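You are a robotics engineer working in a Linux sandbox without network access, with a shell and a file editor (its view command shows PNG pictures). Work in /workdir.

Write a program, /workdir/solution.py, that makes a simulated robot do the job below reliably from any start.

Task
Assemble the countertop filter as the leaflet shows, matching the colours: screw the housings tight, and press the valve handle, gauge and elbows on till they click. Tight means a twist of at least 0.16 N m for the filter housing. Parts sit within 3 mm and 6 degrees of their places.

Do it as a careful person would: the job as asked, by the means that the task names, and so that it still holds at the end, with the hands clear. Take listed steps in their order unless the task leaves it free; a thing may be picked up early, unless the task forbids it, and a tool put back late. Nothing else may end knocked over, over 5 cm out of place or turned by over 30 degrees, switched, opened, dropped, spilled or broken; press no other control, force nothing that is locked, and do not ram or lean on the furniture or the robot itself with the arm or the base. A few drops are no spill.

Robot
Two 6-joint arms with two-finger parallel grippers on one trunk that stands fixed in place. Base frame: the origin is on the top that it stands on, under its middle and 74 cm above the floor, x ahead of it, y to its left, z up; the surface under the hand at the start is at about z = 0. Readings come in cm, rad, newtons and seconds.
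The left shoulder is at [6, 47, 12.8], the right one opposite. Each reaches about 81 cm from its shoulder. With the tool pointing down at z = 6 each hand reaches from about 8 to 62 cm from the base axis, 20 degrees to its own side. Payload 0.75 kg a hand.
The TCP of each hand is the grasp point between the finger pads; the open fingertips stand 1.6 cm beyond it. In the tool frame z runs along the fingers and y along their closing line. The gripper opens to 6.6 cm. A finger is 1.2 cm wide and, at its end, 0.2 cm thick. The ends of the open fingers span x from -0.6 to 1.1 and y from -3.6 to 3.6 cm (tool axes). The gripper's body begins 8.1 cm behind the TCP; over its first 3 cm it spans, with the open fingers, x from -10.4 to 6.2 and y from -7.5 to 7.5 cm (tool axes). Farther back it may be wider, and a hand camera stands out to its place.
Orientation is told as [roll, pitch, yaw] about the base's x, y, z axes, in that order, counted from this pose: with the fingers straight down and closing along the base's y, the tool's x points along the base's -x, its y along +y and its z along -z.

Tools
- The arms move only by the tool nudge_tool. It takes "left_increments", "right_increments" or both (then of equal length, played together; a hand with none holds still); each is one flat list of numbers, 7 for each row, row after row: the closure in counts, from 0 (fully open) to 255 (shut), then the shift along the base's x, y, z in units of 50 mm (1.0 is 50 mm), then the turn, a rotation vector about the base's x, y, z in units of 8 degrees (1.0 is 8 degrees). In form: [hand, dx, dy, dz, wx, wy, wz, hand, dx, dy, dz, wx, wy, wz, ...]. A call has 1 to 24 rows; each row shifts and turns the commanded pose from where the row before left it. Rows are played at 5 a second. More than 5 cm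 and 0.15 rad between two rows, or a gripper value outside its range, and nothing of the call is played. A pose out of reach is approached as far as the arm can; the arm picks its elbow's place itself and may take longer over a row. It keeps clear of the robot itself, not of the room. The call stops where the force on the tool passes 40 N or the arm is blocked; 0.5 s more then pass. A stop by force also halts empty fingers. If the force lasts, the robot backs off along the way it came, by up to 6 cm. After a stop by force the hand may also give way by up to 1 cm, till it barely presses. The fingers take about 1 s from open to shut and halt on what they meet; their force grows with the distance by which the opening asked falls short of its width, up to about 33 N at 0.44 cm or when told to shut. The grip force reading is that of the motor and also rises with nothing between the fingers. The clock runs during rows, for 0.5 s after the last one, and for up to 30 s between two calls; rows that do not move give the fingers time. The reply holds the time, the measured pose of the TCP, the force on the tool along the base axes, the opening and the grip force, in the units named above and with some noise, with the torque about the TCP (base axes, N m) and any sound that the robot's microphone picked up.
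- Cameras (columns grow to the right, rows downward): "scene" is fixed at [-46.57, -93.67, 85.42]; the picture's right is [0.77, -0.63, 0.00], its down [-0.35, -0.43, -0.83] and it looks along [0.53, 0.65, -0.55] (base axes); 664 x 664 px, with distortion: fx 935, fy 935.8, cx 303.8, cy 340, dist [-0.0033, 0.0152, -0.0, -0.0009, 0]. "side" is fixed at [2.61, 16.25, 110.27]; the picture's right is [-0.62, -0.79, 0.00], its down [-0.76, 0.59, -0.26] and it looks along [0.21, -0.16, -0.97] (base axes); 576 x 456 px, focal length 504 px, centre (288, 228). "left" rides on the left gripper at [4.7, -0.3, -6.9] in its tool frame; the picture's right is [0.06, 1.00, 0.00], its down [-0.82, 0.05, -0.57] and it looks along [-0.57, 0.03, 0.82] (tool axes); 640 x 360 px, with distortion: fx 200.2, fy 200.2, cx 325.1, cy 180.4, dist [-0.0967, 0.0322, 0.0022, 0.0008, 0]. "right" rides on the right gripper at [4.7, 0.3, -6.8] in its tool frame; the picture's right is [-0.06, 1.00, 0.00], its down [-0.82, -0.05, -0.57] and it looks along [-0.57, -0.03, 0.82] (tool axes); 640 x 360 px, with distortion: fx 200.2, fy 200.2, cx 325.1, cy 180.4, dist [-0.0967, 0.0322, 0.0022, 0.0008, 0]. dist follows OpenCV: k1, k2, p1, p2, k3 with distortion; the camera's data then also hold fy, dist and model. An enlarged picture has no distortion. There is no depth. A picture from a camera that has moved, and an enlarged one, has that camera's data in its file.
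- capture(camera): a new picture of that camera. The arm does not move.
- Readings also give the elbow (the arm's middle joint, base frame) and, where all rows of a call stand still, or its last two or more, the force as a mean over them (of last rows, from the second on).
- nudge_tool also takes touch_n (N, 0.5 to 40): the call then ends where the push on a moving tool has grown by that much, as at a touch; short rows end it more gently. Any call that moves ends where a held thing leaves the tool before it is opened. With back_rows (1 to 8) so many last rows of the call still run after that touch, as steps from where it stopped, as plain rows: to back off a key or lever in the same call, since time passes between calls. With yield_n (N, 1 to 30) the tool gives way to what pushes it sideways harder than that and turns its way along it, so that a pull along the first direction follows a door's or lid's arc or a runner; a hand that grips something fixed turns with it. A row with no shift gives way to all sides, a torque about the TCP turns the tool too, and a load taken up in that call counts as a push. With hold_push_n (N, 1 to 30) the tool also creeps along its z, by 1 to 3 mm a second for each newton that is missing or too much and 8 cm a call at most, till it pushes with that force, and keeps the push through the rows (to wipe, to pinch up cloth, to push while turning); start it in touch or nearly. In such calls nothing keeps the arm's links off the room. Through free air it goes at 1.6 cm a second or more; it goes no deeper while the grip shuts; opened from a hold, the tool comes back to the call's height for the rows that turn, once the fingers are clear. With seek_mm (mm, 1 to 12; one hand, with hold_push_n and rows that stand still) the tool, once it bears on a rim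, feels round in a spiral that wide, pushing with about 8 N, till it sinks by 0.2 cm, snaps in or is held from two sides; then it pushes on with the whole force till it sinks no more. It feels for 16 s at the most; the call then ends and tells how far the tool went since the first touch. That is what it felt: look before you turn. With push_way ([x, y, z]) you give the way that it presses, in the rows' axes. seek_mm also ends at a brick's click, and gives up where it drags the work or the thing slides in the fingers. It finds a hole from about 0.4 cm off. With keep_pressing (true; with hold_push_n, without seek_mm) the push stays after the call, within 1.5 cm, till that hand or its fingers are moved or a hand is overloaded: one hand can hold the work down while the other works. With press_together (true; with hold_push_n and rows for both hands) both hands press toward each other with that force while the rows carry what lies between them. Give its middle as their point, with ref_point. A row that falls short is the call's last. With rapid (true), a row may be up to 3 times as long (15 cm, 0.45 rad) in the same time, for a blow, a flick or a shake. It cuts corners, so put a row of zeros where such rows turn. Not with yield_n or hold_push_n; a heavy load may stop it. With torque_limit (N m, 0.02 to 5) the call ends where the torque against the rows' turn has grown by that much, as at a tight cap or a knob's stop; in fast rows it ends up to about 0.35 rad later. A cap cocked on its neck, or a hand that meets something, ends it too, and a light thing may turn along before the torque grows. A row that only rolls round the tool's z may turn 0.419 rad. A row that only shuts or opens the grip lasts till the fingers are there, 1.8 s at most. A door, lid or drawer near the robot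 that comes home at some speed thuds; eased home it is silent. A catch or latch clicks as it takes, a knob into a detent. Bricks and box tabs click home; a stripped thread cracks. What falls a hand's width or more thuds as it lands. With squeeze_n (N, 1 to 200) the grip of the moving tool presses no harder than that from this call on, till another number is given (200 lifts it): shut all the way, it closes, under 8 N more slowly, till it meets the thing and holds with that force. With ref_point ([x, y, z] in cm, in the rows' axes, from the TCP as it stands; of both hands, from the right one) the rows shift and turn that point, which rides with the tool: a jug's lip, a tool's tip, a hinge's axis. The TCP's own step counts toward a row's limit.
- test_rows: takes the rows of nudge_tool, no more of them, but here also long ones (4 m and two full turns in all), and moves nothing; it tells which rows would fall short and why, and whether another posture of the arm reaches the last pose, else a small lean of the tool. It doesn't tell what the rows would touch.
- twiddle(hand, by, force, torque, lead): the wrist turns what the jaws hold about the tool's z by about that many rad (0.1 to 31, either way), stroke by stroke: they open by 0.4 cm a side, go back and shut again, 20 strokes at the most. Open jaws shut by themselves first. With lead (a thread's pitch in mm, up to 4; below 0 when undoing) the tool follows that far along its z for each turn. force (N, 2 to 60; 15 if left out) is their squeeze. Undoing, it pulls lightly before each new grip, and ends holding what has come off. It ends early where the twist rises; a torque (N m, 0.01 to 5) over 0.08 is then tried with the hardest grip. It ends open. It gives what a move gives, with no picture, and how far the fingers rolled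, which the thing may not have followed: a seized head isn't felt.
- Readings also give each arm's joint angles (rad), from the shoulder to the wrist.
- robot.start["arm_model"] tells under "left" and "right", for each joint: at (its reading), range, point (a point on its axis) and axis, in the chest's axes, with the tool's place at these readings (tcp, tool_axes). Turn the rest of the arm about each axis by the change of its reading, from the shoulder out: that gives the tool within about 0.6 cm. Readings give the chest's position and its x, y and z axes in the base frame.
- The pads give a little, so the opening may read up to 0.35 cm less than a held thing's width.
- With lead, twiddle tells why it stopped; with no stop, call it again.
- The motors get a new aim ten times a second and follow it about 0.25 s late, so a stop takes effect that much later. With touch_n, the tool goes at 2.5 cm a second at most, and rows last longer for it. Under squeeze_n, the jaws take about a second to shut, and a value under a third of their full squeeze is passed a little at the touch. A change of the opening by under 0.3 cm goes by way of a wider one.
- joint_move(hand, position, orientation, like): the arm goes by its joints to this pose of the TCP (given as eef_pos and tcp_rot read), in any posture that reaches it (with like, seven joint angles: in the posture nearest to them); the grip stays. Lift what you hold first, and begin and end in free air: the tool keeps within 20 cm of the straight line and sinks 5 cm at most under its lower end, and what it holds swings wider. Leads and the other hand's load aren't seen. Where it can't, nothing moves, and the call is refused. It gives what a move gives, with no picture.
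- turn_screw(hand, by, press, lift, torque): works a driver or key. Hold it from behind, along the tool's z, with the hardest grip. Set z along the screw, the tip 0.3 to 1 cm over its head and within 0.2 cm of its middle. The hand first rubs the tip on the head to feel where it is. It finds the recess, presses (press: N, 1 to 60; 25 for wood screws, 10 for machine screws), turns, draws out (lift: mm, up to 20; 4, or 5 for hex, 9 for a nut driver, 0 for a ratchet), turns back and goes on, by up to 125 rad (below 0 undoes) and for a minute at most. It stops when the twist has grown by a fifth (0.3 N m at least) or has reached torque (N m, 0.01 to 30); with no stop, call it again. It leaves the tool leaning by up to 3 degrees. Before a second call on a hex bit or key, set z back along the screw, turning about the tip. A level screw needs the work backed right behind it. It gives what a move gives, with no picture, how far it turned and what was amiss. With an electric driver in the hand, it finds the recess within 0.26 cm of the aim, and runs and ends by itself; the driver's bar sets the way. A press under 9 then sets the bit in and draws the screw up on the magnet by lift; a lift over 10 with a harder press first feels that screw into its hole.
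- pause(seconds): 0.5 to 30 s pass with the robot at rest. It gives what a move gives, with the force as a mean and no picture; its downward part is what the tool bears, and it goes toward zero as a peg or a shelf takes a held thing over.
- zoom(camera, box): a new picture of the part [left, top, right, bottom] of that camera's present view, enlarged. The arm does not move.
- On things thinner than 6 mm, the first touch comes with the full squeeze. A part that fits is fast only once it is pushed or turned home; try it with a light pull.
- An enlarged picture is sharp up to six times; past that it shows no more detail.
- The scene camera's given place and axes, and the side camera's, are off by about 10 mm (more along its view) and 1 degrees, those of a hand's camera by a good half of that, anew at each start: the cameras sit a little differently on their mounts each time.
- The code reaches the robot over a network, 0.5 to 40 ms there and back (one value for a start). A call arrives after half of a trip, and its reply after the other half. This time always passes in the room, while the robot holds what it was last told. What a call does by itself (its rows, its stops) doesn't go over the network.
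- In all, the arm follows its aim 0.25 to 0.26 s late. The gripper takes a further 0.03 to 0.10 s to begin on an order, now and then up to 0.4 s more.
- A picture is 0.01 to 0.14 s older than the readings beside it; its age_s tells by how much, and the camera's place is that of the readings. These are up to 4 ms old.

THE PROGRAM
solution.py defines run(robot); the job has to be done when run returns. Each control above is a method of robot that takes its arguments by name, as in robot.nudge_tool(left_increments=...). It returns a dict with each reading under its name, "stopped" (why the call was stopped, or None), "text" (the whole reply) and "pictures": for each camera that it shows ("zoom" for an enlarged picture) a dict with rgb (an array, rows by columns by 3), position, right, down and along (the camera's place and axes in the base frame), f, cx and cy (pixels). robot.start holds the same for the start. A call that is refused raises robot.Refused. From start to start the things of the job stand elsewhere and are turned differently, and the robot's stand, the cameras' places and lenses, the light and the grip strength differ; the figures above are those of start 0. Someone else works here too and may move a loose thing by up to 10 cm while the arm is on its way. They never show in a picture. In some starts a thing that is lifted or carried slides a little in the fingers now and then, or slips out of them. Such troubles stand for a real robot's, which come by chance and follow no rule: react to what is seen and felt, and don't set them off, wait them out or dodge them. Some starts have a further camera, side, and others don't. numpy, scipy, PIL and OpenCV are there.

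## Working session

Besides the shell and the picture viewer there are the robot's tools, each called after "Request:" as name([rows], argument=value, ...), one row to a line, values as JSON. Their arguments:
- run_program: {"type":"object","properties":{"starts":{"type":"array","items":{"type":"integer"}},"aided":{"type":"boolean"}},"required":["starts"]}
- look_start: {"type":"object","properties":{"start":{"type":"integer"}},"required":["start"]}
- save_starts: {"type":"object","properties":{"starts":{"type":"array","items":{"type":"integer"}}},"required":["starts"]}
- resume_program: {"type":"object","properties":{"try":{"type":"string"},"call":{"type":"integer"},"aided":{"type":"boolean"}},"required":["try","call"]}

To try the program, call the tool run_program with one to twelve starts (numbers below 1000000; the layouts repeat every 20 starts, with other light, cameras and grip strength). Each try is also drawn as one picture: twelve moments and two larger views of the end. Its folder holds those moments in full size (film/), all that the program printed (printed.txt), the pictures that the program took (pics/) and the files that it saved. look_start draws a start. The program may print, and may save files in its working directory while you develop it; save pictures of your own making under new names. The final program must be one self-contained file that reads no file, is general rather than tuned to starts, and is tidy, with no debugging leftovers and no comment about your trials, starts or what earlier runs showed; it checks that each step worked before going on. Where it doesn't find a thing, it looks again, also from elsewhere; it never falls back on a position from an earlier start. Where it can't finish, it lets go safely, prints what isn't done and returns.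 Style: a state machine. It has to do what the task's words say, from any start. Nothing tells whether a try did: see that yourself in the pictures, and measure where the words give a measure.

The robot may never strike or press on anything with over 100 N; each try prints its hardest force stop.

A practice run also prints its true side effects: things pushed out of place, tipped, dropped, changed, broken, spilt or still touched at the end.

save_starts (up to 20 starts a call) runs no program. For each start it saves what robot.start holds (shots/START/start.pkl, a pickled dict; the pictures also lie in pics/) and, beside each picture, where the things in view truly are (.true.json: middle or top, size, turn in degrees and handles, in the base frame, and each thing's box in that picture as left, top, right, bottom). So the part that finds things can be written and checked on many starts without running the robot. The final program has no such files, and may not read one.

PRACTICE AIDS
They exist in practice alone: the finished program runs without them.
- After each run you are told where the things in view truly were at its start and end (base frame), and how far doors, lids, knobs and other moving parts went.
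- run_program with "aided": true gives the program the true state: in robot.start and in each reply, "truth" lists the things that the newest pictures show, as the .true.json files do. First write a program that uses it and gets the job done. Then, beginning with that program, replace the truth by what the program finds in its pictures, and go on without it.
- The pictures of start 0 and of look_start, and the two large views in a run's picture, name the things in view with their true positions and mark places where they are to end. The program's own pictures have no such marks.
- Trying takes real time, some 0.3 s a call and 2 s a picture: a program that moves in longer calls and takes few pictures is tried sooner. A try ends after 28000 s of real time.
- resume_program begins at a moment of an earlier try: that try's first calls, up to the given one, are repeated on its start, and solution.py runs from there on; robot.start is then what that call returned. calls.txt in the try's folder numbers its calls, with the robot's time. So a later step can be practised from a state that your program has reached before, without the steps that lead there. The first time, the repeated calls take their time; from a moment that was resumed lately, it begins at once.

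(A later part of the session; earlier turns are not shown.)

Request:
run_program(starts=[14,28,30,31,32,33,35,36,37,38,39,24], aided=true)

```text
start 14: the program ran to its end; ended at 853 s after 476 calls; force stops 0; side effects: none; picture: runs/026_start14/film.png
truly, at the start (base frame, cm): filter foot middle [39.3, -8.3, 2.7], turned 94.0 degrees; sediment cartridge middle [11.2, 26.3, 4.1], turned 109.0 degrees; carbon cartridge middle [53.4, 31.6, 4.1], turned 178.0 degrees; ceramic cartridge middle [20.1, 39.6, 4.1], turned -54.0 degrees; filter housing middle [25.5, -18.2, 4.7], turned -138.0 degrees; filter housing middle [18.9, -40.0, 4.7], turned 55.0 degrees; filter housing middle [38.7, -41.6, 5.1], turned 60.0 degrees; valve handle middle [45.0, -39.3, 1.2], turned -98.0 degrees; pressure gauge middle [17.4, -2.4, 1.4], turned 47.0 degrees; red elbow middle [39.6, 39.3, 1.6], turned -22.0 degrees; blue elbow middle [46.1, 19.1, 2.0], turned -2.0 degrees; beige parts tray middle [35.6, -37.0, 0.6], turned -90.0 degrees; teal parts tray middle [35.5, 24.0, 0.7], turned -90.0 degrees; blue checked towel middle [42.7, -69.3, 1.6], its own corners [[29.2, -68.2, 0.1], [33.7, -75.6, 0.5], [56.6, -68.1, 0.3], [46.4, -55.6, 0.1]], 30% lying open; filter leaflet middle [61.4, -0.2, 13.3], turned -93.0 degrees; green napkin middle [14.7, -68.6, 1.8], its own corners [[11.7, -67.0, 0.1], [10.7, -79.1, 1.0], [24.3, -68.1, 5.1], [21.7, -60.9, 0.1]], 30% lying open
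truly, at the end (base frame, cm): filter foot middle [39.2, -8.4, 2.7], turned 94.0 degrees; sediment cartridge middle [37.0, -17.4, 7.1], turned -174.0 degrees; carbon cartridge middle [36.3, -8.6, 7.1], turned 78.0 degrees; ceramic cartridge middle [35.8, 0.3, 7.1], turned 137.0 degrees; filter housing middle [36.4, -8.6, 7.7], turned -131.0 degrees; filter housing middle [37.0, -17.4, 7.7], turned 97.0 degrees; filter housing middle [35.8, 0.2, 7.7], turned -59.0 degrees; valve handle middle [43.7, -12.5, 4.3], turned 94.0 degrees; pressure gauge middle [43.1, -3.7, 4.9], turned 94.0 degrees; red elbow middle [44.7, -20.2, 5.1], turned 93.0 degrees; blue elbow middle [43.0, 4.1, 5.1], turned 95.0 degrees; beige parts tray middle [35.6, -37.0, 0.6], turned -90.0 degrees; teal parts tray middle [35.5, 24.0, 0.7], turned -90.0 degrees; blue checked towel middle [42.7, -69.3, 1.6], its own corners [[29.2, -68.2, 0.1], [33.7, -75.6, 0.5], [56.6, -68.1, 0.3], [46.4, -55.6, 0.1]], 30% lying open; green napkin middle [14.7, -68.6, 1.8], its own corners [[11.7, -67.0, 0.1], [10.7, -79.1, 1.0], [24.3, -68.1, 5.1], [21.7, -60.9, 0.1]], 30% lying open
The filter is assembled.

start 28: the program ran to its end; ended at 966 s after 545 calls; force stops 2, the hardest at 42 N; side effects: none; picture: runs/026_start28/film.png
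truly, at the start (base frame, cm): filter foot middle [39.8, -6.2, 2.7], turned 80.0 degrees; sediment cartridge middle [18.2, 9.8, 4.1], turned 111.0 degrees; carbon cartridge middle [43.6, 44.4, 4.1], turned -157.0 degrees; ceramic cartridge middle [34.0, 24.5, 4.5], turned -123.0 degrees; filter housing middle [33.6, -32.9, 5.1], turned -50.0 degrees; filter housing middle [33.8, -48.5, 5.1], turned -141.0 degrees; filter housing middle [22.1, -16.0, 4.7], turned -135.0 degrees; valve handle middle [22.5, -42.8, 1.2], turned 115.0 degrees; pressure gauge middle [19.8, 27.7, 1.4], turned -140.0 degrees; red elbow middle [45.0, 32.2, 2.0], turned 22.0 degrees; blue elbow middle [30.3, 19.6, 2.0], turned 88.0 degrees; teal parts tray middle [36.8, 23.7, 0.7], turned -90.0 degrees; filter leaflet middle [62.0, -6.9, 13.3], turned -90.0 degrees; beige parts tray middle [34.5, -40.2, 0.6], turned -80.0 degrees
truly, at the end (base frame, cm): filter foot middle [39.8, -6.2, 2.7], turned 80.0 degrees; sediment cartridge middle [35.5, -14.3, 7.1], turned 41.0 degrees; carbon cartridge middle [37.0, -5.8, 7.1], turned 154.0 degrees; ceramic cartridge middle [38.6, 3.0, 7.1], turned -114.0 degrees; filter housing middle [35.5, -14.4, 7.7], turned -4.0 degrees; filter housing middle [37.0, -5.7, 7.7], turned -106.0 degrees; filter housing middle [38.6, 2.9, 7.7], turned 55.0 degrees; valve handle middle [43.1, -11.3, 4.3], turned -100.0 degrees; pressure gauge middle [44.7, -2.6, 4.9], turned 80.0 degrees; red elbow middle [42.3, -19.1, 5.1], turned 80.0 degrees; blue elbow middle [46.6, 4.9, 5.1], turned 80.0 degrees; beige parts tray middle [34.5, -38.4, 0.6], turned -73.0 degrees; teal parts tray middle [36.8, 23.7, 0.7], turned -90.0 degrees; blue checked towel middle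 [42.7, -69.3, 1.6], its own corners [[29.3, -68.2, 0.1], [33.7, -75.6, 0.5], [56.6, -68.1, 0.3], [46.5, -55.6, 0.1]], 30% lying open; green napkin middle [14.8, -68.6, 1.8], its own corners [[11.7, -67.0, 0.1], [10.7, -79.1, 1.0], [24.3, -68.1, 5.1], [21.8, -60.9, 0.1]], 30% lying open
valve handle, grasp: the fingers don't get round the part
valve handle, grasp: the fingers didn't close on the part
The filter is assembled.

start 30: the program ran to its end; ended at 1287 s after 630 calls; force stops 0; side effects: none; picture: runs/026_start30/film.png
truly, at the start (base frame, cm): filter foot middle [36.4, -6.4, 2.7], turned -95.0 degrees; sediment cartridge middle [40.4, 24.6, 4.5], turned 92.0 degrees; carbon cartridge middle [39.2, 39.5, 4.1], turned -74.0 degrees; ceramic cartridge middle [23.8, 33.0, 4.5], turned 86.0 degrees; filter housing middle [35.5, -29.2, 5.1], turned 62.0 degrees; filter housing middle [21.1, -16.6, 4.7], turned -52.0 degrees; filter housing middle [36.2, -42.9, 5.1], turned 177.0 degrees; valve handle middle [18.0, -36.8, 0.8], turned 106.0 degrees; pressure gauge middle [35.0, 30.7, 1.8], turned 176.0 degrees; red elbow middle [44.5, 18.6, 2.0], turned 51.0 degrees; blue elbow middle [47.5, 7.7, 1.6], turned 153.0 degrees; teal parts tray middle [33.7, 23.6, 0.7], turned -91.0 degrees; beige parts tray middle [35.6, -36.1, 0.6], turned -94.0 degrees; filter leaflet middle [62.6, -8.7, 13.3], turned -89.0 degrees
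truly, at the end (base frame, cm): filter foot middle [36.4, -6.4, 2.7], turned -95.0 degrees; sediment cartridge middle [39.9, 2.1, 7.1], turned 22.0 degrees; carbon cartridge middle [39.2, -6.6, 7.1], turned -125.0 degrees; ceramic cartridge middle [38.4, -15.4, 7.1], turned 32.0 degrees; filter housing middle [39.2, -6.6, 7.7], turned 68.0 degrees; filter housing middle [39.9, 2.2, 7.7], turned 113.0 degrees; filter housing middle [38.5, -15.3, 7.7], turned -72.0 degrees; valve handle middle [32.5, -1.6, 4.3], turned 85.0 degrees; pressure gauge middle [31.8, -10.4, 4.9], turned -95.0 degrees; red elbow middle [32.6, 6.2, 5.1], turned -95.0 degrees; blue elbow middle [30.7, -18.1, 5.1], turned -95.0 degrees; beige parts tray middle [35.6, -36.1, 0.6], turned -94.0 degrees; teal parts tray middle [33.7, 23.6, 0.7], turned -91.0 degrees; blue checked towel middle [42.7, -69.3, 1.6], its own corners [[29.2, -68.2, 0.1], [33.7, -75.6, 0.5], [56.6, -68.1, 0.3], [46.4, -55.6, 0.1]], 30% lying open; green napkin middle [14.7, -68.6, 1.8], its own corners [[11.7, -67.0, 0.1], [10.7, -79.1, 1.0], [24.3, -68.1, 5.1], [21.7, -60.9, 0.1]], 30% lying open
valve handle, insert: the part doesn't go down
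valve handle, insert: the part doesn't go down
The filter is assembled.

start 31: the program ran to its end; ended at 869 s after 482 calls; force stops 0; side effects: none; picture: runs/026_start31/film.png
truly, at the start (base frame, cm): filter foot middle [34.5, -6.5, 2.7], turned -90.0 degrees; sediment cartridge middle [44.8, 19.3, 4.5], turned -75.0 degrees; carbon cartridge middle [26.7, 33.0, 4.5], turned 36.0 degrees; ceramic cartridge middle [31.1, 20.7, 4.5], turned -168.0 degrees; filter housing middle [39.3, -37.5, 5.1], turned 71.0 degrees; filter housing middle [32.5, -51.9, 4.7], turned -176.0 degrees; filter housing middle [9.9, -31.6, 4.7], turned -146.0 degrees; valve handle middle [30.9, -39.4, 1.2], turned 5.0 degrees; pressure gauge middle [38.3, 14.2, 1.8], turned 88.0 degrees; red elbow middle [19.5, 35.2, 1.6], turned 35.0 degrees; blue elbow middle [44.3, 4.6, 1.6], turned 99.0 degrees; teal parts tray middle [35.5, 24.0, 0.7], turned -90.0 degrees; beige parts tray middle [35.5, -37.0, 0.6], turned -90.0 degrees; filter leaflet middle [62.2, -8.4, 13.3], turned -88.0 degrees
truly, at the end (base frame, cm): filter foot middle [34.5, -6.5, 2.7], turned -90.0 degrees; sediment cartridge middle [37.3, 2.4, 7.1], turned -126.0 degrees; carbon cartridge middle [37.3, -6.4, 7.1], turned -27.0 degrees; ceramic cartridge middle [37.3, -15.3, 7.1], turned 53.0 degrees; filter housing middle [37.3, -6.5, 7.7], turned 117.0 degrees; filter housing middle [37.3, 2.3, 7.7], turned 66.0 degrees; filter housing middle [37.3, -15.3, 7.7], turned -107.0 degrees; valve handle middle [30.3, -2.1, 4.3], turned -90.0 degrees; pressure gauge middle [30.3, -10.9, 4.9], turned -90.0 degrees; red elbow middle [29.8, 5.7, 5.1], turned -90.0 degrees; blue elbow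 middle [29.8, -18.7, 5.1], turned -90.0 degrees; beige parts tray middle [35.5, -37.0, 0.6], turned -90.0 degrees; teal parts tray middle [35.5, 24.0, 0.7], turned -90.0 degrees; blue checked towel middle [42.7, -69.3, 1.6], its own corners [[29.3, -68.2, 0.1], [33.7, -75.6, 0.5], [56.6, -68.1, 0.3], [46.5, -55.6, 0.1]], 30% lying open; green napkin middle [14.8, -68.6, 1.8], its own corners [[11.7, -67.0, 0.1], [10.7, -79.1, 1.0], [24.3, -68.1, 5.1], [21.8, -60.9, 0.1]], 30% lying open
housing of the carbon cartridge, approach: the part isn't where it was
housing of the ceramic cartridge, aim: the foot isn't where it was
The filter is assembled.

start 32: the program ran to its end; ended at 868 s after 480 calls; force stops 0; side effects: none; picture: runs/026_start32/film.png
truly, at the start (base frame, cm): filter foot middle [38.0, -8.2, 2.7], turned -87.0 degrees; sediment cartridge middle [36.3, 13.5, 4.5], turned -162.0 degrees; carbon cartridge middle [29.5, 39.7, 4.1], turned 116.0 degrees; ceramic cartridge middle [33.2, 29.8, 4.5], turned -95.0 degrees; filter housing middle [11.5, -7.7, 4.7], turned 99.0 degrees; filter housing middle [12.3, -20.9, 4.7], turned 148.0 degrees; filter housing middle [32.8, -42.5, 5.1], turned -133.0 degrees; valve handle middle [22.2, -40.9, 1.2], turned -40.0 degrees; pressure gauge middle [9.6, 19.8, 1.4], turned 41.0 degrees; red elbow middle [23.9, 27.9, 2.0], turned -41.0 degrees; blue elbow middle [6.7, 6.1, 1.6], turned 22.0 degrees; teal parts tray middle [30.5, 22.8, 0.7], turned -92.0 degrees; filter leaflet middle [58.0, -5.3, 13.3], turned -91.0 degrees; beige parts tray middle [29.4, -39.0, 0.6], turned -93.0 degrees
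truly, at the end (base frame, cm): filter foot middle [38.0, -8.2, 2.7], turned -87.0 degrees; sediment cartridge middle [40.4, 0.7, 7.1], turned 47.0 degrees; carbon cartridge middle [40.8, -8.1, 7.1], turned -12.0 degrees; ceramic cartridge middle [41.3, -16.8, 7.1], turned 155.0 degrees; filter housing middle [40.3, 0.8, 7.7], turned 117.0 degrees; filter housing middle [40.8, -8.0, 7.7], turned 117.0 degrees; filter housing middle [41.3, -16.8, 7.7], turned -18.0 degrees; valve handle middle [33.6, -4.0, 4.3], turned -87.0 degrees; pressure gauge middle [34.0, -12.8, 4.9], turned -88.0 degrees; red elbow middle [32.6, 3.7, 5.1], turned -87.0 degrees; blue elbow middle [33.9, -20.6, 5.1], turned -88.0 degrees; beige parts tray middle [29.4, -39.0, 0.6], turned -93.0 degrees; teal parts tray middle [30.5, 22.8, 0.7], turned -92.0 degrees; blue checked towel middle [37.7, -69.3, 1.6], its own corners [[24.2, -68.2, 0.1], [28.7, -75.6, 0.5], [51.6, -68.1, 0.3], [41.4, -55.6, 0.1]], 30% lying open; green napkin middle [9.7, -68.6, 1.8], its own corners [[6.7, -67.0, 0.1], [5.7, -79.1, 1.0], [19.3, -68.1, 5.1], [16.7, -60.9, 0.1]], 30% lying open
The filter is assembled.

start 33: the program ran to its end; ended at 814 s after 453 calls; force stops 0; side effects: none; picture: runs/026_start33/film.png
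truly, at the start (base frame, cm): filter foot middle [34.5, -6.5, 2.7], turned -90.0 degrees; sediment cartridge middle [30.5, 28.5, 4.5], turned -179.0 degrees; carbon cartridge middle [19.3, 24.9, 4.1], turned -172.0 degrees; ceramic cartridge middle [52.3, 20.3, 4.1], turned 141.0 degrees; filter housing middle [20.5, -14.9, 4.7], turned 61.0 degrees; filter housing middle [36.4, -47.7, 5.1], turned 166.0 degrees; filter housing middle [35.8, -34.8, 5.1], turned -66.0 degrees; valve handle middle [47.1, -11.4, 0.8], turned 98.0 degrees; pressure gauge middle [16.9, 0.2, 1.4], turned 152.0 degrees; red elbow middle [23.5, 9.3, 1.6], turned 123.0 degrees; blue elbow middle [46.1, 33.8, 2.0], turned -137.0 degrees; teal parts tray middle [35.5, 24.0, 0.7], turned -90.0 degrees; filter leaflet middle [62.2, -7.9, 13.3], turned -91.0 degrees; beige parts tray middle [34.6, -39.8, 0.6], turned -95.0 degrees
truly, at the end (base frame, cm): filter foot middle [34.5, -6.5, 2.7], turned -90.0 degrees; sediment cartridge middle [37.4, 2.3, 7.1], turned 163.0 degrees; carbon cartridge middle [37.3, -6.5, 7.1], turned 89.0 degrees; ceramic cartridge middle [37.3, -15.4, 7.1], turned 157.0 degrees; filter housing middle [37.3, -15.3, 7.7], turned 99.0 degrees; filter housing middle [37.3, 2.3, 7.7], turned 51.0 degrees; filter housing middle [37.3, -6.5, 7.7], turned -38.0 degrees; valve handle middle [30.3, -2.1, 4.3], turned -90.0 degrees; pressure gauge middle [30.3, -10.9, 4.9], turned -90.0 degrees; red elbow middle [29.8, 5.7, 5.1], turned -92.0 degrees; blue elbow middle [29.8, -18.7, 5.1], turned -90.0 degrees; beige parts tray middle [34.6, -39.8, 0.6], turned -95.0 degrees; teal parts tray middle [35.5, 24.0, 0.7], turned -90.0 degrees; blue checked towel middle [42.7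, -69.3, 1.6], its own corners [[29.3, -68.2, 0.1], [33.7, -75.6, 0.5], [56.6, -68.1, 0.3], [46.5, -55.6, 0.1]], 30% lying open; green napkin middle [14.8, -68.6, 1.8], its own corners [[11.7, -67.0, 0.1], [10.7, -79.1, 1.0], [24.3, -68.1, 5.1], [21.8, -60.9, 0.1]], 30% lying open
The filter is assembled.

start 35: the program ran to its end; ended at 800 s after 433 calls; force stops 0; side effects: none; picture: runs/026_start35/film.png
truly, at the start (base frame, cm): filter foot middle [20.8, -5.8, 2.7], turned 119.0 degrees; sediment cartridge middle [18.7, 19.8, 4.1], turned 132.0 degrees; carbon cartridge middle [45.4, -1.9, 4.1], turned -167.0 degrees; ceramic cartridge middle [49.3, 39.2, 4.1], turned 141.0 degrees; filter housing middle [37.3, -45.7, 5.1], turned -66.0 degrees; filter housing middle [48.0, -45.7, 5.1], turned -64.0 degrees; filter housing middle [44.9, -22.7, 4.7], turned 148.0 degrees; valve handle middle [20.1, -34.7, 0.8], turned 80.0 degrees; pressure gauge middle [23.2, 36.8, 1.4], turned -128.0 degrees; red elbow middle [37.2, 20.3, 2.0], turned 154.0 degrees; blue elbow middle [23.3, 27.5, 2.0], turned -1.0 degrees; teal parts tray middle [35.5, 24.0, 0.7], turned -90.0 degrees; filter leaflet middle [61.5, -6.5, 13.3], turned -90.0 degrees; beige parts tray middle [39.3, -40.6, 0.6], turned -90.0 degrees
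truly, at the end (base frame, cm): filter foot middle [20.8, -5.8, 2.7], turned 119.0 degrees; sediment cartridge middle [22.7, -14.9, 7.1], turned -7.0 degrees; carbon cartridge middle [18.4, -7.2, 7.1], turned -173.0 degrees; ceramic cartridge middle [14.0, 0.5, 7.1], turned 6.0 degrees; filter housing middle [18.4, -7.2, 7.7], turned 18.0 degrees; filter housing middle [14.1, 0.5, 7.7], turned -27.0 degrees; filter housing middle [22.7, -14.8, 7.7], turned -129.0 degrees; valve handle middle [26.6, -7.6, 4.3], turned -62.0 degrees; pressure gauge middle [22.3, 0.1, 4.9], turned 120.0 degrees; red elbow middle [30.9, -14.1, 5.1], turned 120.0 degrees; blue elbow middle [18.9, 7.2, 5.1], turned 120.0 degrees; beige parts tray middle [39.3, -40.6, 0.6], turned -90.0 degrees; teal parts tray middle [35.5, 24.0, 0.7], turned -90.0 degrees; blue checked towel middle [42.7, -69.3, 1.6], its own corners [[29.2, -68.2, 0.1], [33.7, -75.6, 0.5], [56.6, -68.1, 0.3], [46.4, -55.6, 0.1]], 30% lying open; green napkin middle [14.7, -68.6, 1.8], its own corners [[11.7, -67.0, 0.1], [10.7, -79.1, 1.0], [24.3, -68.1, 5.1], [21.7, -60.9, 0.1]], 30% lying open
The filter is assembled.

start 36: the program ran to its end; ended at 943 s after 529 calls; force stops 0; side effects: none; picture: runs/026_start36/film.png
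truly, at the start (base frame, cm): filter foot middle [34.0, -6.6, 2.7], turned 1.0 degrees; sediment cartridge middle [24.3, 17.7, 4.5], turned 86.0 degrees; carbon cartridge middle [19.9, 38.1, 4.1], turned 58.0 degrees; ceramic cartridge middle [12.8, 18.7, 4.1], turned 120.0 degrees; filter housing middle [13.6, -33.3, 4.7], turned 77.0 degrees; filter housing middle [26.8, -41.2, 5.1], turned 53.0 degrees; filter housing middle [37.0, -33.5, 5.1], turned 165.0 degrees; valve handle middle [47.2, -37.4, 1.2], turned 134.0 degrees; pressure gauge middle [27.5, 30.6, 1.8], turned -33.0 degrees; red elbow middle [20.2, 6.8, 1.6], turned 12.0 degrees; blue elbow middle [47.9, 9.0, 1.6], turned 142.0 degrees; teal parts tray middle [35.5, 24.0, 0.7], turned -90.0 degrees; filter leaflet middle [61.2, 4.3, 13.3], turned -88.0 degrees; beige parts tray middle [36.3, -36.7, 0.6], turned -92.0 degrees
truly, at the end (base frame, cm): filter foot middle [34.0, -6.6, 2.7], turned 1.0 degrees; sediment cartridge middle [25.1, -3.9, 7.1], turned 48.0 degrees; carbon cartridge middle [33.9, -3.8, 7.1], turned -106.0 degrees; ceramic cartridge middle [42.7, -3.6, 7.1], turned 145.0 degrees; filter housing middle [42.7, -3.6, 7.7], turned -121.0 degrees; filter housing middle [33.9, -3.8, 7.7], turned -134.0 degrees; filter housing middle [25.1, -3.9, 7.7], turned -160.0 degrees; valve handle middle [29.7, -10.8, 4.3], turned -180.0 degrees; pressure gauge middle [38.4, -10.7, 4.9], turned 1.0 degrees; red elbow middle [21.9, -11.5, 5.1], turned 1.0 degrees; blue elbow middle [46.2, -11.0, 5.1], turned 0.0 degrees; beige parts tray middle [36.4, -36.2, 0.6], turned -91.0 degrees; teal parts tray middle [35.5, 24.0, 0.7], turned -90.0 degrees; blue checked towel middle [42.7, -69.3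, 1.6], its own corners [[29.2, -68.2, 0.1], [33.7, -75.6, 0.5], [56.6, -68.1, 0.3], [46.4, -55.6, 0.1]], 30% lying open; green napkin middle [14.7, -68.6, 1.8], its own corners [[11.7, -67.0, 0.1], [10.7, -79.1, 1.0], [24.3, -68.1, 5.1], [21.7, -60.9, 0.1]], 30% lying open
blue elbow, grasp: the fingers don't get round the part
The filter is assembled.

start 37: the program ran to its end; ended at 796 s after 450 calls; force stops 0; side effects: none; picture: runs/026_start37/film.png
truly, at the start (base frame, cm): filter foot middle [34.5, -6.5, 2.7], turned -90.0 degrees; sediment cartridge middle [38.7, 14.4, 4.5], turned -31.0 degrees; carbon cartridge middle [11.8, 27.5, 4.1], turned -82.0 degrees; ceramic cartridge middle [35.2, 31.9, 4.5], turned -123.0 degrees; filter housing middle [20.3, -16.7, 4.7], turned -24.0 degrees; filter housing middle [45.9, -39.5, 5.1], turned 72.0 degrees; filter housing middle [40.9, -29.5, 5.1], turned 121.0 degrees; valve handle middle [12.1, -28.0, 0.8], turned -25.0 degrees; pressure gauge middle [46.5, -6.6, 1.4], turned 101.0 degrees; red elbow middle [23.3, -3.8, 1.6], turned 153.0 degrees; blue elbow middle [14.0, 9.1, 1.6], turned -113.0 degrees; teal parts tray middle [35.9, 23.1, 0.7], turned -89.0 degrees; filter leaflet middle [62.0, -9.3, 13.3], turned -93.0 degrees; beige parts tray middle [35.5, -37.0, 0.6], turned -90.0 degrees
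truly, at the end (base frame, cm): filter foot middle [34.5, -6.5, 2.7], turned -90.0 degrees; sediment cartridge middle [37.3, 2.3, 7.1], turned -83.0 degrees; carbon cartridge middle [37.3, -6.6, 7.1], turned -11.0 degrees; ceramic cartridge middle [37.3, -15.3, 7.1], turned 124.0 degrees; filter housing middle [37.3, 2.3, 7.7], turned -109.0 degrees; filter housing middle [37.3, -15.3, 7.7], turned 113.0 degrees; filter housing middle [37.3, -6.5, 7.7], turned 148.0 degrees; valve handle middle [30.3, -2.1, 4.3], turned -90.0 degrees; pressure gauge middle [30.3, -10.9, 4.9], turned -89.0 degrees; red elbow middle [29.8, 5.7, 5.1], turned -89.0 degrees; blue elbow middle [29.8, -18.7, 5.1], turned -91.0 degrees; beige parts tray middle [35.5, -37.0, 0.6], turned -90.0 degrees; teal parts tray middle [35.9, 23.1, 0.7], turned -89.0 degrees; blue checked towel middle [42.7, -69.3, 1.6], its own corners [[29.2, -68.2, 0.1], [33.7, -75.6, 0.5], [56.6, -68.1, 0.3], [46.4, -55.6, 0.1]], 30% lying open; green napkin middle [14.7, -68.6, 1.8], its own corners [[11.7, -67.0, 0.1], [10.7, -79.1, 1.0], [24.3, -68.1, 5.1], [21.7, -60.9, 0.1]], 30% lying open
The filter is assembled.

start 38: the program ran to its end; ended at 997 s after 567 calls; force stops 0; side effects: none; picture: runs/026_start38/film.png
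truly, at the start (base frame, cm): filter foot middle [34.5, -6.5, 2.7], turned -90.0 degrees; sediment cartridge middle [33.0, 24.8, 4.5], turned -172.0 degrees; carbon cartridge middle [53.9, 31.9, 4.1], turned 56.0 degrees; ceramic cartridge middle [26.4, 39.5, 4.1], turned 78.0 degrees; filter housing middle [20.3, -7.4, 4.7], turned 105.0 degrees; filter housing middle [24.8, -36.8, 5.1], turned -43.0 degrees; filter housing middle [39.1, -34.5, 5.1], turned -26.0 degrees; valve handle middle [42.0, -47.6, 1.2], turned 150.0 degrees; pressure gauge middle [46.9, -9.3, 1.4], turned 159.0 degrees; red elbow middle [42.6, 23.6, 2.0], turned -91.0 degrees; blue elbow middle [40.7, 17.0, 2.0], turned 60.0 degrees; teal parts tray middle [35.5, 24.0, 0.7], turned -90.0 degrees; filter leaflet middle [62.8, -0.8, 13.3], turned -91.0 degrees; beige parts tray middle [34.4, -38.6, 0.6], turned -94.0 degrees
truly, at the end (base frame, cm): filter foot middle [34.5, -6.5, 2.7], turned -90.0 degrees; sediment cartridge middle [37.3, 2.2, 7.1], turned 20.0 degrees; carbon cartridge middle [37.3, -6.4, 7.1], turned 13.0 degrees; ceramic cartridge middle [37.3, -15.4, 7.1], turned -57.0 degrees; filter housing middle [37.3, 2.3, 7.7], turned 119.0 degrees; filter housing middle [37.3, -6.5, 7.7], turned -20.0 degrees; filter housing middle [37.3, -15.3, 7.7], turned 57.0 degrees; valve handle middle [30.3, -2.1, 4.3], turned 90.0 degrees; pressure gauge middle [30.3, -10.9, 4.9], turned -90.0 degrees; red elbow middle [29.8, 5.7, 5.1], turned -91.0 degrees; blue elbow middle [29.8, -18.7, 5.1], turned -90.0 degrees; beige parts tray middle [34.7, -38.5, 0.6], turned -94.0 degrees; teal parts tray middle [35.5, 24.0, 0.7], turned -90.0 degrees; blue checked towel middle [42.7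, -69.3, 1.6], its own corners [[29.2, -68.2, 0.1], [33.7, -75.6, 0.5], [56.6, -68.1, 0.3], [46.4, -55.6, 0.1]], 30% lying open; green napkin middle [14.7, -68.6, 1.8], its own corners [[11.7, -67.0, 0.1], [10.7, -79.1, 1.0], [24.3, -68.1, 5.1], [21.7, -60.9, 0.1]], 30% lying open
blue elbow, insert: the part doesn't go down
blue elbow, insert: the part doesn't go down
The filter is assembled.

start 39: the program ran to its end; ended at 860 s after 468 calls; force stops 0; side effects: none; picture: runs/026_start39/film.png
truly, at the start (base frame, cm): filter foot middle [21.4, -6.1, 2.7], turned 91.0 degrees; sediment cartridge middle [53.8, 35.5, 4.1], turned -27.0 degrees; carbon cartridge middle [11.6, 33.8, 4.1], turned 168.0 degrees; ceramic cartridge middle [29.9, 28.2, 4.5], turned 139.0 degrees; filter housing middle [28.9, -51.8, 4.7], turned 175.0 degrees; filter housing middle [26.3, -38.9, 5.1], turned 59.0 degrees; filter housing middle [44.7, -29.9, 5.1], turned 156.0 degrees; valve handle middle [21.5, -49.7, 0.8], turned -52.0 degrees; pressure gauge middle [43.6, 22.5, 1.8], turned 8.0 degrees; red elbow middle [29.1, 14.1, 2.0], turned 105.0 degrees; blue elbow middle [19.2, 27.5, 1.6], turned -123.0 degrees; teal parts tray middle [35.5, 24.0, 0.7], turned -90.0 degrees; beige parts tray middle [35.3, -34.9, 0.6], turned -91.0 degrees; filter leaflet middle [61.8, -7.2, 13.3], turned -90.0 degrees
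truly, at the end (base frame, cm): filter foot middle [21.4, -6.1, 2.7], turned 91.0 degrees; sediment cartridge middle [18.7, -15.0, 7.1], turned -92.0 degrees; carbon cartridge middle [18.6, -6.2, 7.1], turned -80.0 degrees; ceramic cartridge middle [18.4, 2.7, 7.1], turned -141.0 degrees; filter housing middle [18.7, -14.9, 7.7], turned -123.0 degrees; filter housing middle [18.4, 2.7, 7.7], turned -28.0 degrees; filter housing middle [18.6, -6.1, 7.7], turned -133.0 degrees; valve handle middle [25.6, -10.4, 4.3], turned -90.0 degrees; pressure gauge middle [25.5, -1.6, 4.9], turned 91.0 degrees; red elbow middle [26.3, -18.2, 5.1], turned 91.0 degrees; blue elbow middle [25.9, 6.2, 5.1], turned 90.0 degrees; beige parts tray middle [35.3, -34.9, 0.6], turned -91.0 degrees; teal parts tray middle [35.5, 24.0, 0.7], turned -90.0 degrees; blue checked towel middle [42.7, -69.3, 1.6], its own corners [[29.3, -68.2, 0.1], [33.7, -75.6, 0.5], [56.6, -68.1, 0.3], [46.5, -55.6, 0.1]], 30% lying open; green napkin middle [14.8, -68.6, 1.8], its own corners [[11.7, -67.0, 0.1], [10.7, -79.1, 1.0], [24.3, -68.1, 5.1], [21.8, -60.9, 0.1]], 30% lying open
valve handle, grasp: a pose was out of reach
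The filter is assembled.

start 24: the program ran to its end; ended at 909 s after 496 calls; force stops 0; side effects: none; picture: runs/026_start24/film.png
truly, at the start (base frame, cm): filter foot middle [34.8, -12.0, 2.7], turned -86.0 degrees; sediment cartridge middle [14.3, 16.5, 4.1], turned -90.0 degrees; carbon cartridge middle [34.6, 17.0, 4.5], turned -135.0 degrees; ceramic cartridge middle [32.6, 28.1, 4.5], turned -164.0 degrees; filter housing middle [9.4, -29.5, 4.7], turned -19.0 degrees; filter housing middle [37.0, -47.3, 5.1], turned 161.0 degrees; filter housing middle [29.6, -33.7, 5.1], turned 119.0 degrees; valve handle middle [29.6, -42.6, 1.2], turned -140.0 degrees; pressure gauge middle [48.0, 36.3, 1.4], turned -132.0 degrees; red elbow middle [23.3, 12.6, 2.0], turned 23.0 degrees; blue elbow middle [16.1, 29.9, 1.6], turned 75.0 degrees; teal parts tray middle [30.5, 19.0, 0.7], turned -90.0 degrees; filter leaflet middle [57.6, -14.2, 13.3], turned -89.0 degrees; beige parts tray middle [30.5, -42.0, 0.6], turned -90.0 degrees
truly, at the end (base frame, cm): filter foot middle [34.8, -12.0, 2.7], turned -86.0 degrees; sediment cartridge middle [37.0, -3.0, 7.1], turned -53.0 degrees; carbon cartridge middle [37.6, -11.9, 7.1], turned 176.0 degrees; ceramic cartridge middle [38.2, -20.7, 7.1], turned 159.0 degrees; filter housing middle [37.0, -3.0, 7.7], turned 146.0 degrees; filter housing middle [38.2, -20.6, 7.7], turned -106.0 degrees; filter housing middle [37.6, -11.8, 7.7], turned -134.0 degrees; valve handle middle [30.3, -7.9, 4.3], turned -87.0 degrees; pressure gauge middle [30.9, -16.7, 4.9], turned -86.0 degrees; red elbow middle [29.2, -0.1, 5.1], turned -85.0 degrees; blue elbow middle [30.9, -24.5, 5.1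], turned -87.0 degrees; beige parts tray middle [30.5, -42.0, 0.6], turned -90.0 degrees; teal parts tray middle [30.5, 19.0, 0.7], turned -90.0 degrees; blue checked towel middle [37.7, -74.3, 1.6], its own corners [[24.3, -73.2, 0.1], [28.7, -80.6, 0.5], [51.6, -73.1, 0.3], [41.5, -60.6, 0.1]], 30% lying open; filter leaflet middle [57.6, -14.2, 13.3], turned -89.0 degrees
housing of the carbon cartridge, release: a pose was out of reach
housing of the ceramic cartridge, approach: the part isn't where it was
The filter is assembled.
```

```bash
cd /workdir; cp -r src dev/src_026; cat > dev/sb.sh <<'E'
#!/bin/sh
# setbacks of runs
for d in /workdir/runs/$1*; do echo "== $(basename $d)"; awk '/^[A-Z][A-Z]+ .* call /{for(i=1;i<=NF;i++) if($i=="call") c=$(i+1)} /^[a-z].*, [a-z_]+: |^Not/{print "  " c, substr($0,1,100)} /^   !/ && !/snap/{print "  " substr($0,4,90)}' $d/log.txt | sed 's/housing of the \([a-z]*\) cartridge/H-\1/; s/the //g'; done
E
chmod +x dev/sb.sh; dev/sb.sh 026
```

```text
== 026_start14
  ! 432 None pop ['heard: pop']
== 026_start24
  ! 274 None None []
  273 H-carbon, release: a pose was out of reach
  279 H-ceramic, approach: part isn't where it was
  ! 443 None pop ['heard: pop']
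== 026_start28
  167 H-carbon, approach: part isn't where it was
  ! 332 stopped in row 3 (right hand): force on tool passed its limit at 42 N (r
  327 valve handle, grasp: stopped in row 3 (right hand): force on tool passed its limit at 42 N (
  ! 347 stopped in row 3 (right hand): force on tool passed its limit at 40 N (r
  340 valve handle, grasp: stopped in row 3 (right hand): force on tool passed its limit at 40 N (
  355 valve handle, grasp: fingers don't get round part
  391 valve handle, grasp: fingers didn't close on part
== 026_start30
  314 H-ceramic, straddle: place is out of reach
  320 H-ceramic, revisit: there is no clear way
  324 H-ceramic, straddle: place is out of reach
  415 valve handle, insert: part doesn't go down
  433 valve handle, insert: part doesn't go down
== 026_start31
  195 H-carbon, approach: part isn't where it was
  281 H-ceramic, aim: foot isn't where it was
== 026_start32
  ! 477 None pop ['heard: pop']
== 026_start33
== 026_start35
== 026_start36
  431 blue elbow, grasp: fingers don't get round part
== 026_start37
== 026_start38
  379 gauge, approach: part isn't where it was
  503 blue elbow, insert: part doesn't go down
  521 blue elbow, insert: part doesn't go down
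== 026_start39
  ! 327 None None []
  326 valve handle, grasp: a pose was out of reach
  ! 416 None pop ['heard: pop']
```

```bash
cd /workdir; cat > dev/rg.sh <<'E'
#!/bin/sh
# log between calls: rg.sh RUN a b [width]
awk -v a=$2 -v b=$3 '{ if ($1+0>0) c=$1; else if ($1=="!") c=$2; else for(i=1;i<=NF;i++) if($i=="call") c=$(i+1)} c+0>=a && c+0<=b' /workdir/runs/$1/log.txt | grep -v -e '^PLAN' -e '^GRASP' -e '^RELEASE' -e '^APPROACH' -e ^CHECK -e ^LIFT -e ^AIM -e ^RECOVER -e ^SCREW | sed 's/  */ /g; s/\[ /[/g; s/ \]/]/g; s/ t [0-9]* real.*//; s/housing of the \([a-z]*\) cartridge/H-\1/; s/0\./\./g' | cut -c1-${4:-150}
E
chmod +x dev/rg.sh; sed -i 's/; s\/0\\.\/\\.\/g//' dev/rg.sh; dev/rg.sh 026_start28 324 420; echo; dev/rg.sh 026_start30 312 335;  dev/rg.sh 026_start30 395 470
```

```text
 325 seated [0.03 -0.06 -0.15] tilt[-0.1 0.5] yaw -0.3 sh 0.76 foot 0.76/232 pad [0.19 0.25 12.5] TRUE [-0.02 0.01 0.] yaw -84.0
 plan right w 4.4 lean 0 eff 5.0=1.8+3.1 from [22.6 -42.8 0.2] to SEAT[43.1 -11. 3.5]
 327 part [22.89 -42.56 0.29] tilt[1.5 0.6] yaw -65.0 sh 0.90 miss [-0.37 0.34 4.76]
 329 part [22.87 -42.53 0.34] tilt[1.3 0.2] yaw -65.0 sh 0.93 miss [-0.03 -0.02 1.94]
 331 part [22.88 -42.51 0.33] tilt[1.3 0.3] yaw -64.9 sh 0.93 miss [0.09 0.03 0.55]
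 ! 332 stopped in row 3 (right hand): the force on the tool passed its limit at 42 N (the readings are from after the stop); the commanded pose is now
valve handle, grasp: stopped in row 3 (right hand): the force on the tool passed its limit at 42 N (the readings are from after the stop); the command
SEARCH valve handle call 335
 identify [22.64 -42.65 1.01] -> [22.69 -42.59 1.05] tilt 2 sh 0.87 3s
 plan right w 4.4 lean -10 eff 5.1=1.7+3.4 from [22.7 -42.6 0.3] to SEAT[43.1 -11. 3.5]
 340 part [22.88 -42.52 0.32] tilt[0.6 0.5] yaw -65.1 sh 0.92 miss [-0.72 0.11 4.65]
 342 part [22.85 -42.54 0.32] tilt[1.1 0.5] yaw -65.4 sh 0.96 miss [-0.17 0.12 1.8]
 344 part [22.88 -42.51 0.3] tilt[1.3 0.4] yaw -65.1 sh 0.97 miss [-0.01 0.04 0.55]
 346 part [22.89 -42.49 0.29] tilt[1.1 0.3] yaw -65.1 sh 0.97 miss [0.02 0.04 0.54]
 ! 347 stopped in row 3 (right hand): the force on the tool passed its limit at 40 N (the readings are from after the stop); the commanded pose is now
valve handle, grasp: stopped in row 3 (right hand): the force on the tool passed its limit at 40 N (the readings are from after the stop); the command
SEARCH valve handle call 350
 identify [22.59 -42.66 1.02] -> [22.74 -42.53 1.09] tilt 2 sh 0.92 3s
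 plan right w 4.4 lean -10 eff 5.1=1.7+3.4 from [22.8 -42.5 0.3] to SEAT[43.1 -11. 3.5]
 355 part [22.94 -42.49 0.21] tilt[0.5 0.6] yaw -65.2 sh 0.94 miss [-0.8 -0.06 4.86]
 357 part [22.91 -42.49 0.31] tilt[1. 0.5] yaw -65.3 sh 0.95 miss [-0.18 0.04 1.72]
 359 part [22.93 -42.47 0.29] tilt[1.1 0.3] yaw -65.2 sh 0.95 miss [-0.05 -0.03 0.57]
 361 part [22.92 -42.49 0.27] tilt[1.2 0.3] yaw -65.1 sh 0.97 miss [-0.04 -0.04 0.57]
 363 part [22.92 -42.43 0.25] tilt[1.1 0.3] yaw -65.2 sh 0.97 miss [-0.03 -0.03 0.57]
 365 part [22.93 -42.43 0.26] tilt[1.2 0.5] yaw -65.3 sh 0.97 miss [-0.02 -0.03 0.57]
valve handle, grasp: the fingers don't get round the part
SURVEY valve handle call 367
 foot [39.69 -6.11 3.] tilt[0. 0.] yaw 79.9 leaflet [52.62 -6.9] spots 836 [-1.2 0.1 -0.5 3.6 0.9 -0.1] [1. 0.1 -0.5 -1.8 0.4 2.5]
 valv[23. -43.] pres[20. 28.] red [45. 33.] blue[30. 20.]
 plan right w 1.2 lean -10 eff 9.8=2.1+0.3 from [22.6 -42.8 0.3] to [36. -46. 0.]
 391 part [22.68 -42.56 0.36] tilt[-0.4 -0.1] yaw -64.5 sh 0.96 miss [-0.57 0.16 4.51]
 393 part [22.75 -42.55 0.58] tilt[-0.4 -0.3] yaw -64.9 sh 0.89 miss [-0.38 0.12 1.77]
 395 part [22.76 -42.56 0.3] tilt[-1.4 -0.9] yaw -65.0 sh 0.96 miss [-0.09 -0.19 0.64]
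 397 part [22.78 -42.56 0.29] tilt[-1.7 -1.1] yaw -65.0 sh 0.95 miss [-0.03 0.05 0.22]
valve handle, grasp: the fingers didn't close on the part
SEARCH valve handle call 400
 identify [22.66 -42.63 0.9] -> [22.74 -42.54 0.94] tilt 2 sh 0.95 4s
 plan right w 4.4 lean 0 eff 13.1=10.0+3.1 from [22.8 -42.5 0.1] to SEAT[43.1 -11.2 3.5]
 405 part [22.93 -42.49 0.17] tilt[0.5 0.3] yaw -71.7 sh 0.90 miss [0.03 -0.06 4.88]
 407 part [22.94 -42.52 0.23] tilt[0. 0.3] yaw -71.7 sh 0.87 miss [0.02 -0.08 1.99]
 409 part [22.93 -42.5 0.26] tilt[0.1 0.2] yaw -71.2 sh 0.82 miss [0. 0. 0.67]
 412 held w 4.3 dev [-0.05 0.01 0.58][-0.4 1.6 -0.4] sh 0.96
 415 sight [0.09 -0.12 4.53] tilt[0.5 0.2] yaw 0.1 sh 0.88 foot 0.78/236 Fz 1 TRUE [0.08 -0.12 4.5] yaw -180.0
 417 sight [0.09 -0.14 2.79] tilt[0.7 0.2] yaw 0.1 sh 0.91 foot 0.79/253 Fz 1 TRUE [0.08 -0.12 2.8] yaw -180.0
 419 sight [0.04 -0.1 2.07] tilt[0.9 0.1] yaw 0.1 sh 0.91 foot 0.76/247 Fz 1 TRUE [-0.03 -0.03 2.] yaw -180.0

 314 seated [0.03 -0.01 0.52] tilt[0. 0.6] yaw -0.4 sh 0.69 foot 0.82/273 pad [-0.25 0.19 13.45] TRUE [-0.07 -0.08 0.9] yaw 16.0
STRADDLE H-ceramic call 314
 316 seated [-0.03 0.04 0.76] tilt[0.3 -0.5] yaw 0.2 sh 0.63 foot 0.55/96 pad [-0.56 0.22 13.27] TRUE [-0.07 -0.08 0.9] yaw 16.0
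 318 seated [-0.01 0.01 0.94] tilt[0.4 -0.3] yaw 0.5 sh 0.58 foot 0.81/77 pad [-0.2 0.02 10.98] TRUE [-0.07 -0.08 0.9] yaw 16.0
 stroke right 5.5 lean 0
H-ceramic, straddle: the place is out of reach
REVISIT H-ceramic call 320
H-ceramic, revisit: there is no clear way
REVISIT H-ceramic call 322
 324 seated [0.05 -0.01 0.55] tilt[-0.2 -0.1] yaw 0.9 sh 0.74 foot 0.74/220 pad [0.23 -0.14 12.63] TRUE [-0.07 -0.08 0.9] yaw 16.0
STRADDLE H-ceramic call 324
 326 seated [-0.03 0.04 0.76] tilt[0.3 -0.6] yaw -0.6 sh 0.66 foot 0.50/86 pad [-0.59 0.2 13.37] TRUE [-0.07 -0.08 0.9] yaw 16.0
 328 seated [-0. 0.01 0.92] tilt[0.3 -0.1] yaw 0.5 sh 0.59 foot 0.85/79 pad [-0.17 0.06 10.98] TRUE [-0.07 -0.08 0.9] yaw 16.0
 stroke right 5.5 lean 0
H-ceramic, straddle: the place is out of reach
SURVEY H-ceramic call 330
 foot [35.99 -6.48 3.] tilt[0. 0.] yaw -94.6 leaflet [52.89 -9.11] spots 846 [-0.5 0.4 -0.4 0.6 -0.1 1.6] [0.6 0. -0.4 -2. 1.5 -1.7]
 filtNone valv[17. -37.] presNone red [44. 19.] blue[47. 7.]
 397 seated [0.01 -0.01 -0.03] tilt[0. 0.] yaw -0.8 sh 0.78 foot 0.74/152 pad [0.53 -0.54 12.69] TRUE [-0.12 0.07 0.] yaw 23.0
 plan right w 4.4 lean -17 eff 5.2=2.2+3.0 from [17.4 -36.9 0.2] to SEAT[32.3 -1.4 3.5]
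 399 part [17.67 -36.75 -0.09] tilt[0.8 -0.] yaw -74.6 sh 0.95 miss [-1.58 0.08 4.8]
 401 part [17.69 -36.71 -0.07] tilt[1.2 -0.3] yaw -74.6 sh 0.93 miss [-0.34 0.1 1.87]
 403 part [17.71 -36.69 -0.1] tilt[1.7 -0.2] yaw -74.6 sh 0.95 miss [-0. -0.04 0.13]
 406 held w 4.29 dev [-0. 0. 0.13][-0. 0.8 -0.1] sh 0.96
 409 sight [-0.47 -0.05 4.53] tilt[0.5 4.2] yaw -179.8 sh 0.95 foot 0.79/290 Fz 1 TRUE [-0.45 -0.04 4.6] yaw 1.0
 411 sight [-0.26 -0.05 2.94] tilt[0. -0.2] yaw 179.9 sh 0.95 foot 0.88/292 Fz 0 TRUE [-0.25 -0.02 3.] yaw 0.0
 413 sight [-0.1 0.14 1.97] tilt[-0.9 -0.5] yaw 179.7 sh 0.95 foot 0.88/277 Fz 2 TRUE [-0.16 0.09 2.] yaw 0.0
 415 sight [0.02 0.04 1.89] tilt[-1.4 -0.2] yaw 179.8 sh 0.94 foot 0.92/298 Fz -1 TRUE [0.05 0. 1.9] yaw 0.0
INSERT valve handle call 415
 417 sight [-0.19 0.22 1.39] tilt[-1.2 -0.7] yaw -180.0 sh 0.95 foot 0.87/268 Fz 14 TRUE [-0.17 0.19 1.4] yaw 0.0
 419 sight [-0.31 0.26 1.39] tilt[-1. -0.9] yaw 179.9 sh 0.95 foot 0.86/263 Fz 17 TRUE [-0.28 0.28 1.4] yaw 0.0
 421 sight [-0.36 0.27 1.4] tilt[0.8 -0.9] yaw 179.8 sh 0.94 foot 0.88/260 Fz 12 TRUE [-0.38 0.27 1.4] yaw 0.0
valve handle, insert: the part doesn't go down
REROUTE valve handle call 421
 plan right w 4.4 lean -21 eff 3.3=0.0+3.3 from [32.7 -1.2 7.3] to SEAT[32.3 -1.5 3.5]
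 425 sight [-0.15 -0.07 4.31] tilt[-0.9 -0.4] yaw 179.9 sh 0.95 foot 0.83/296 Fz 0 TRUE [-0.14 -0.11 4.3] yaw 0.0
 427 sight [-0.26 0.04 2.84] tilt[-1.2 -0.7] yaw 179.7 sh 0.95 foot 0.90/300 Fz 2 TRUE [-0.25 -0.02 2.8] yaw 0.0
 429 sight [-0.03 0.16 1.86] tilt[-2.4 -0.9] yaw 179.8 sh 0.95 foot 0.90/285 Fz -1 TRUE [-0.06 0.1 1.8] yaw 0.0
 431 sight [-0.11 0.12 1.81] tilt[-0.3 -0.3] yaw 179.9 sh 0.95 foot 0.91/279 Fz -1 TRUE [-0.16 0.09 1.8] yaw 0.0
 433 sight [-0.02 0.03 1.85] tilt[-0.7 -0.] yaw -180.0 sh 0.95 foot 0.92/292 Fz -2 TRUE [-0.05 -0. 1.9] yaw 0.0
INSERT valve handle call 433
 435 sight [-0.14 0.2 1.38] tilt[-0.5 -1.] yaw 179.7 sh 0.95 foot 0.87/268 Fz 14 TRUE [-0.17 0.19 1.4] yaw 0.0
 437 sight [-0.24 0.23 1.39] tilt[-0.4 -1.1] yaw 179.9 sh 0.95 foot 0.89/271 Fz 15 TRUE [-0.27 0.18 1.4] yaw 0.0
 439 sight [-0.26 0.22 1.38] tilt[-0.5 -1.2] yaw -179.9 sh 0.95 foot 0.88/272 Fz 16 TRUE [-0.27 0.18 1.4] yaw 0.0
valve handle, insert: the part doesn't go down
REROUTE valve handle call 439
 plan right w 4.4 lean -21 eff 10.1=0.0+2.8 from [32.6 -1.3 7.3] to [14. -4. 0.]
SET_DOWN valve handle call 441
SEARCH valve handle call 447
 identify [14.03 -4.03 0.9] -> [14.02 -4.01 0.76] tilt 2 sh 0.97 2s
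 plan right w 4.4 lean 5 eff 3.9=1.7+2.3 from [14. -4. -0.] to SEAT[32.2 -1.6 3.5]
 452 part [14.11 -3.87 -0.] tilt[-0. 1.1] yaw 0.1 sh 0.97 miss [0.21 0.22 4.67]
 454 part [14.11 -3.86 -0.01] tilt[-0. 1.4] yaw 0.1 sh 0.97 miss [0.25 0.07 1.93]
 456 part [14.11 -3.85 0.02] tilt[0. 1.8] yaw -0.1 sh 0.97 miss [0.06 0.03 -0.04]
 459 held w 4.29 dev [0.06 0. -0.04][-0.3 -0.4 0.2] sh 0.94
 461 sight [-0.08 0.14 4.33] tilt[0.4 -0.4] yaw -0.2 sh 0.94 foot 0.87/264 Fz 2 TRUE [-0.06 0.1 4.3] yaw -180.0
 463 sight [-0.07 -0.13 2.85] tilt[0.4 0.2] yaw -0.2 sh 0.97 foot 0.87/285 Fz 1 TRUE [-0.03 -0.2 2.9] yaw -180.0
 465 sight [-0.04 0.04 2.] tilt[0.3 -0.2] yaw 0.0 sh 0.96 foot 0.78/262 Fz 2 TRUE [-0.05 -0. 2.] yaw -179.0
INSERT valve handle call 465
 ! 466 None snap ['heard: snap']
 467 sight [-0.01 -0.02 0.47] tilt[0.4 -0.1] yaw -0.1 sh 0.97 foot 0.76/204 Fz 9 TRUE [-0.04 -0.1 0.5] yaw -180.0
PRESS valve handle call 467
 twist F [0. 0. -1.3] turned 0.00 fast True
```

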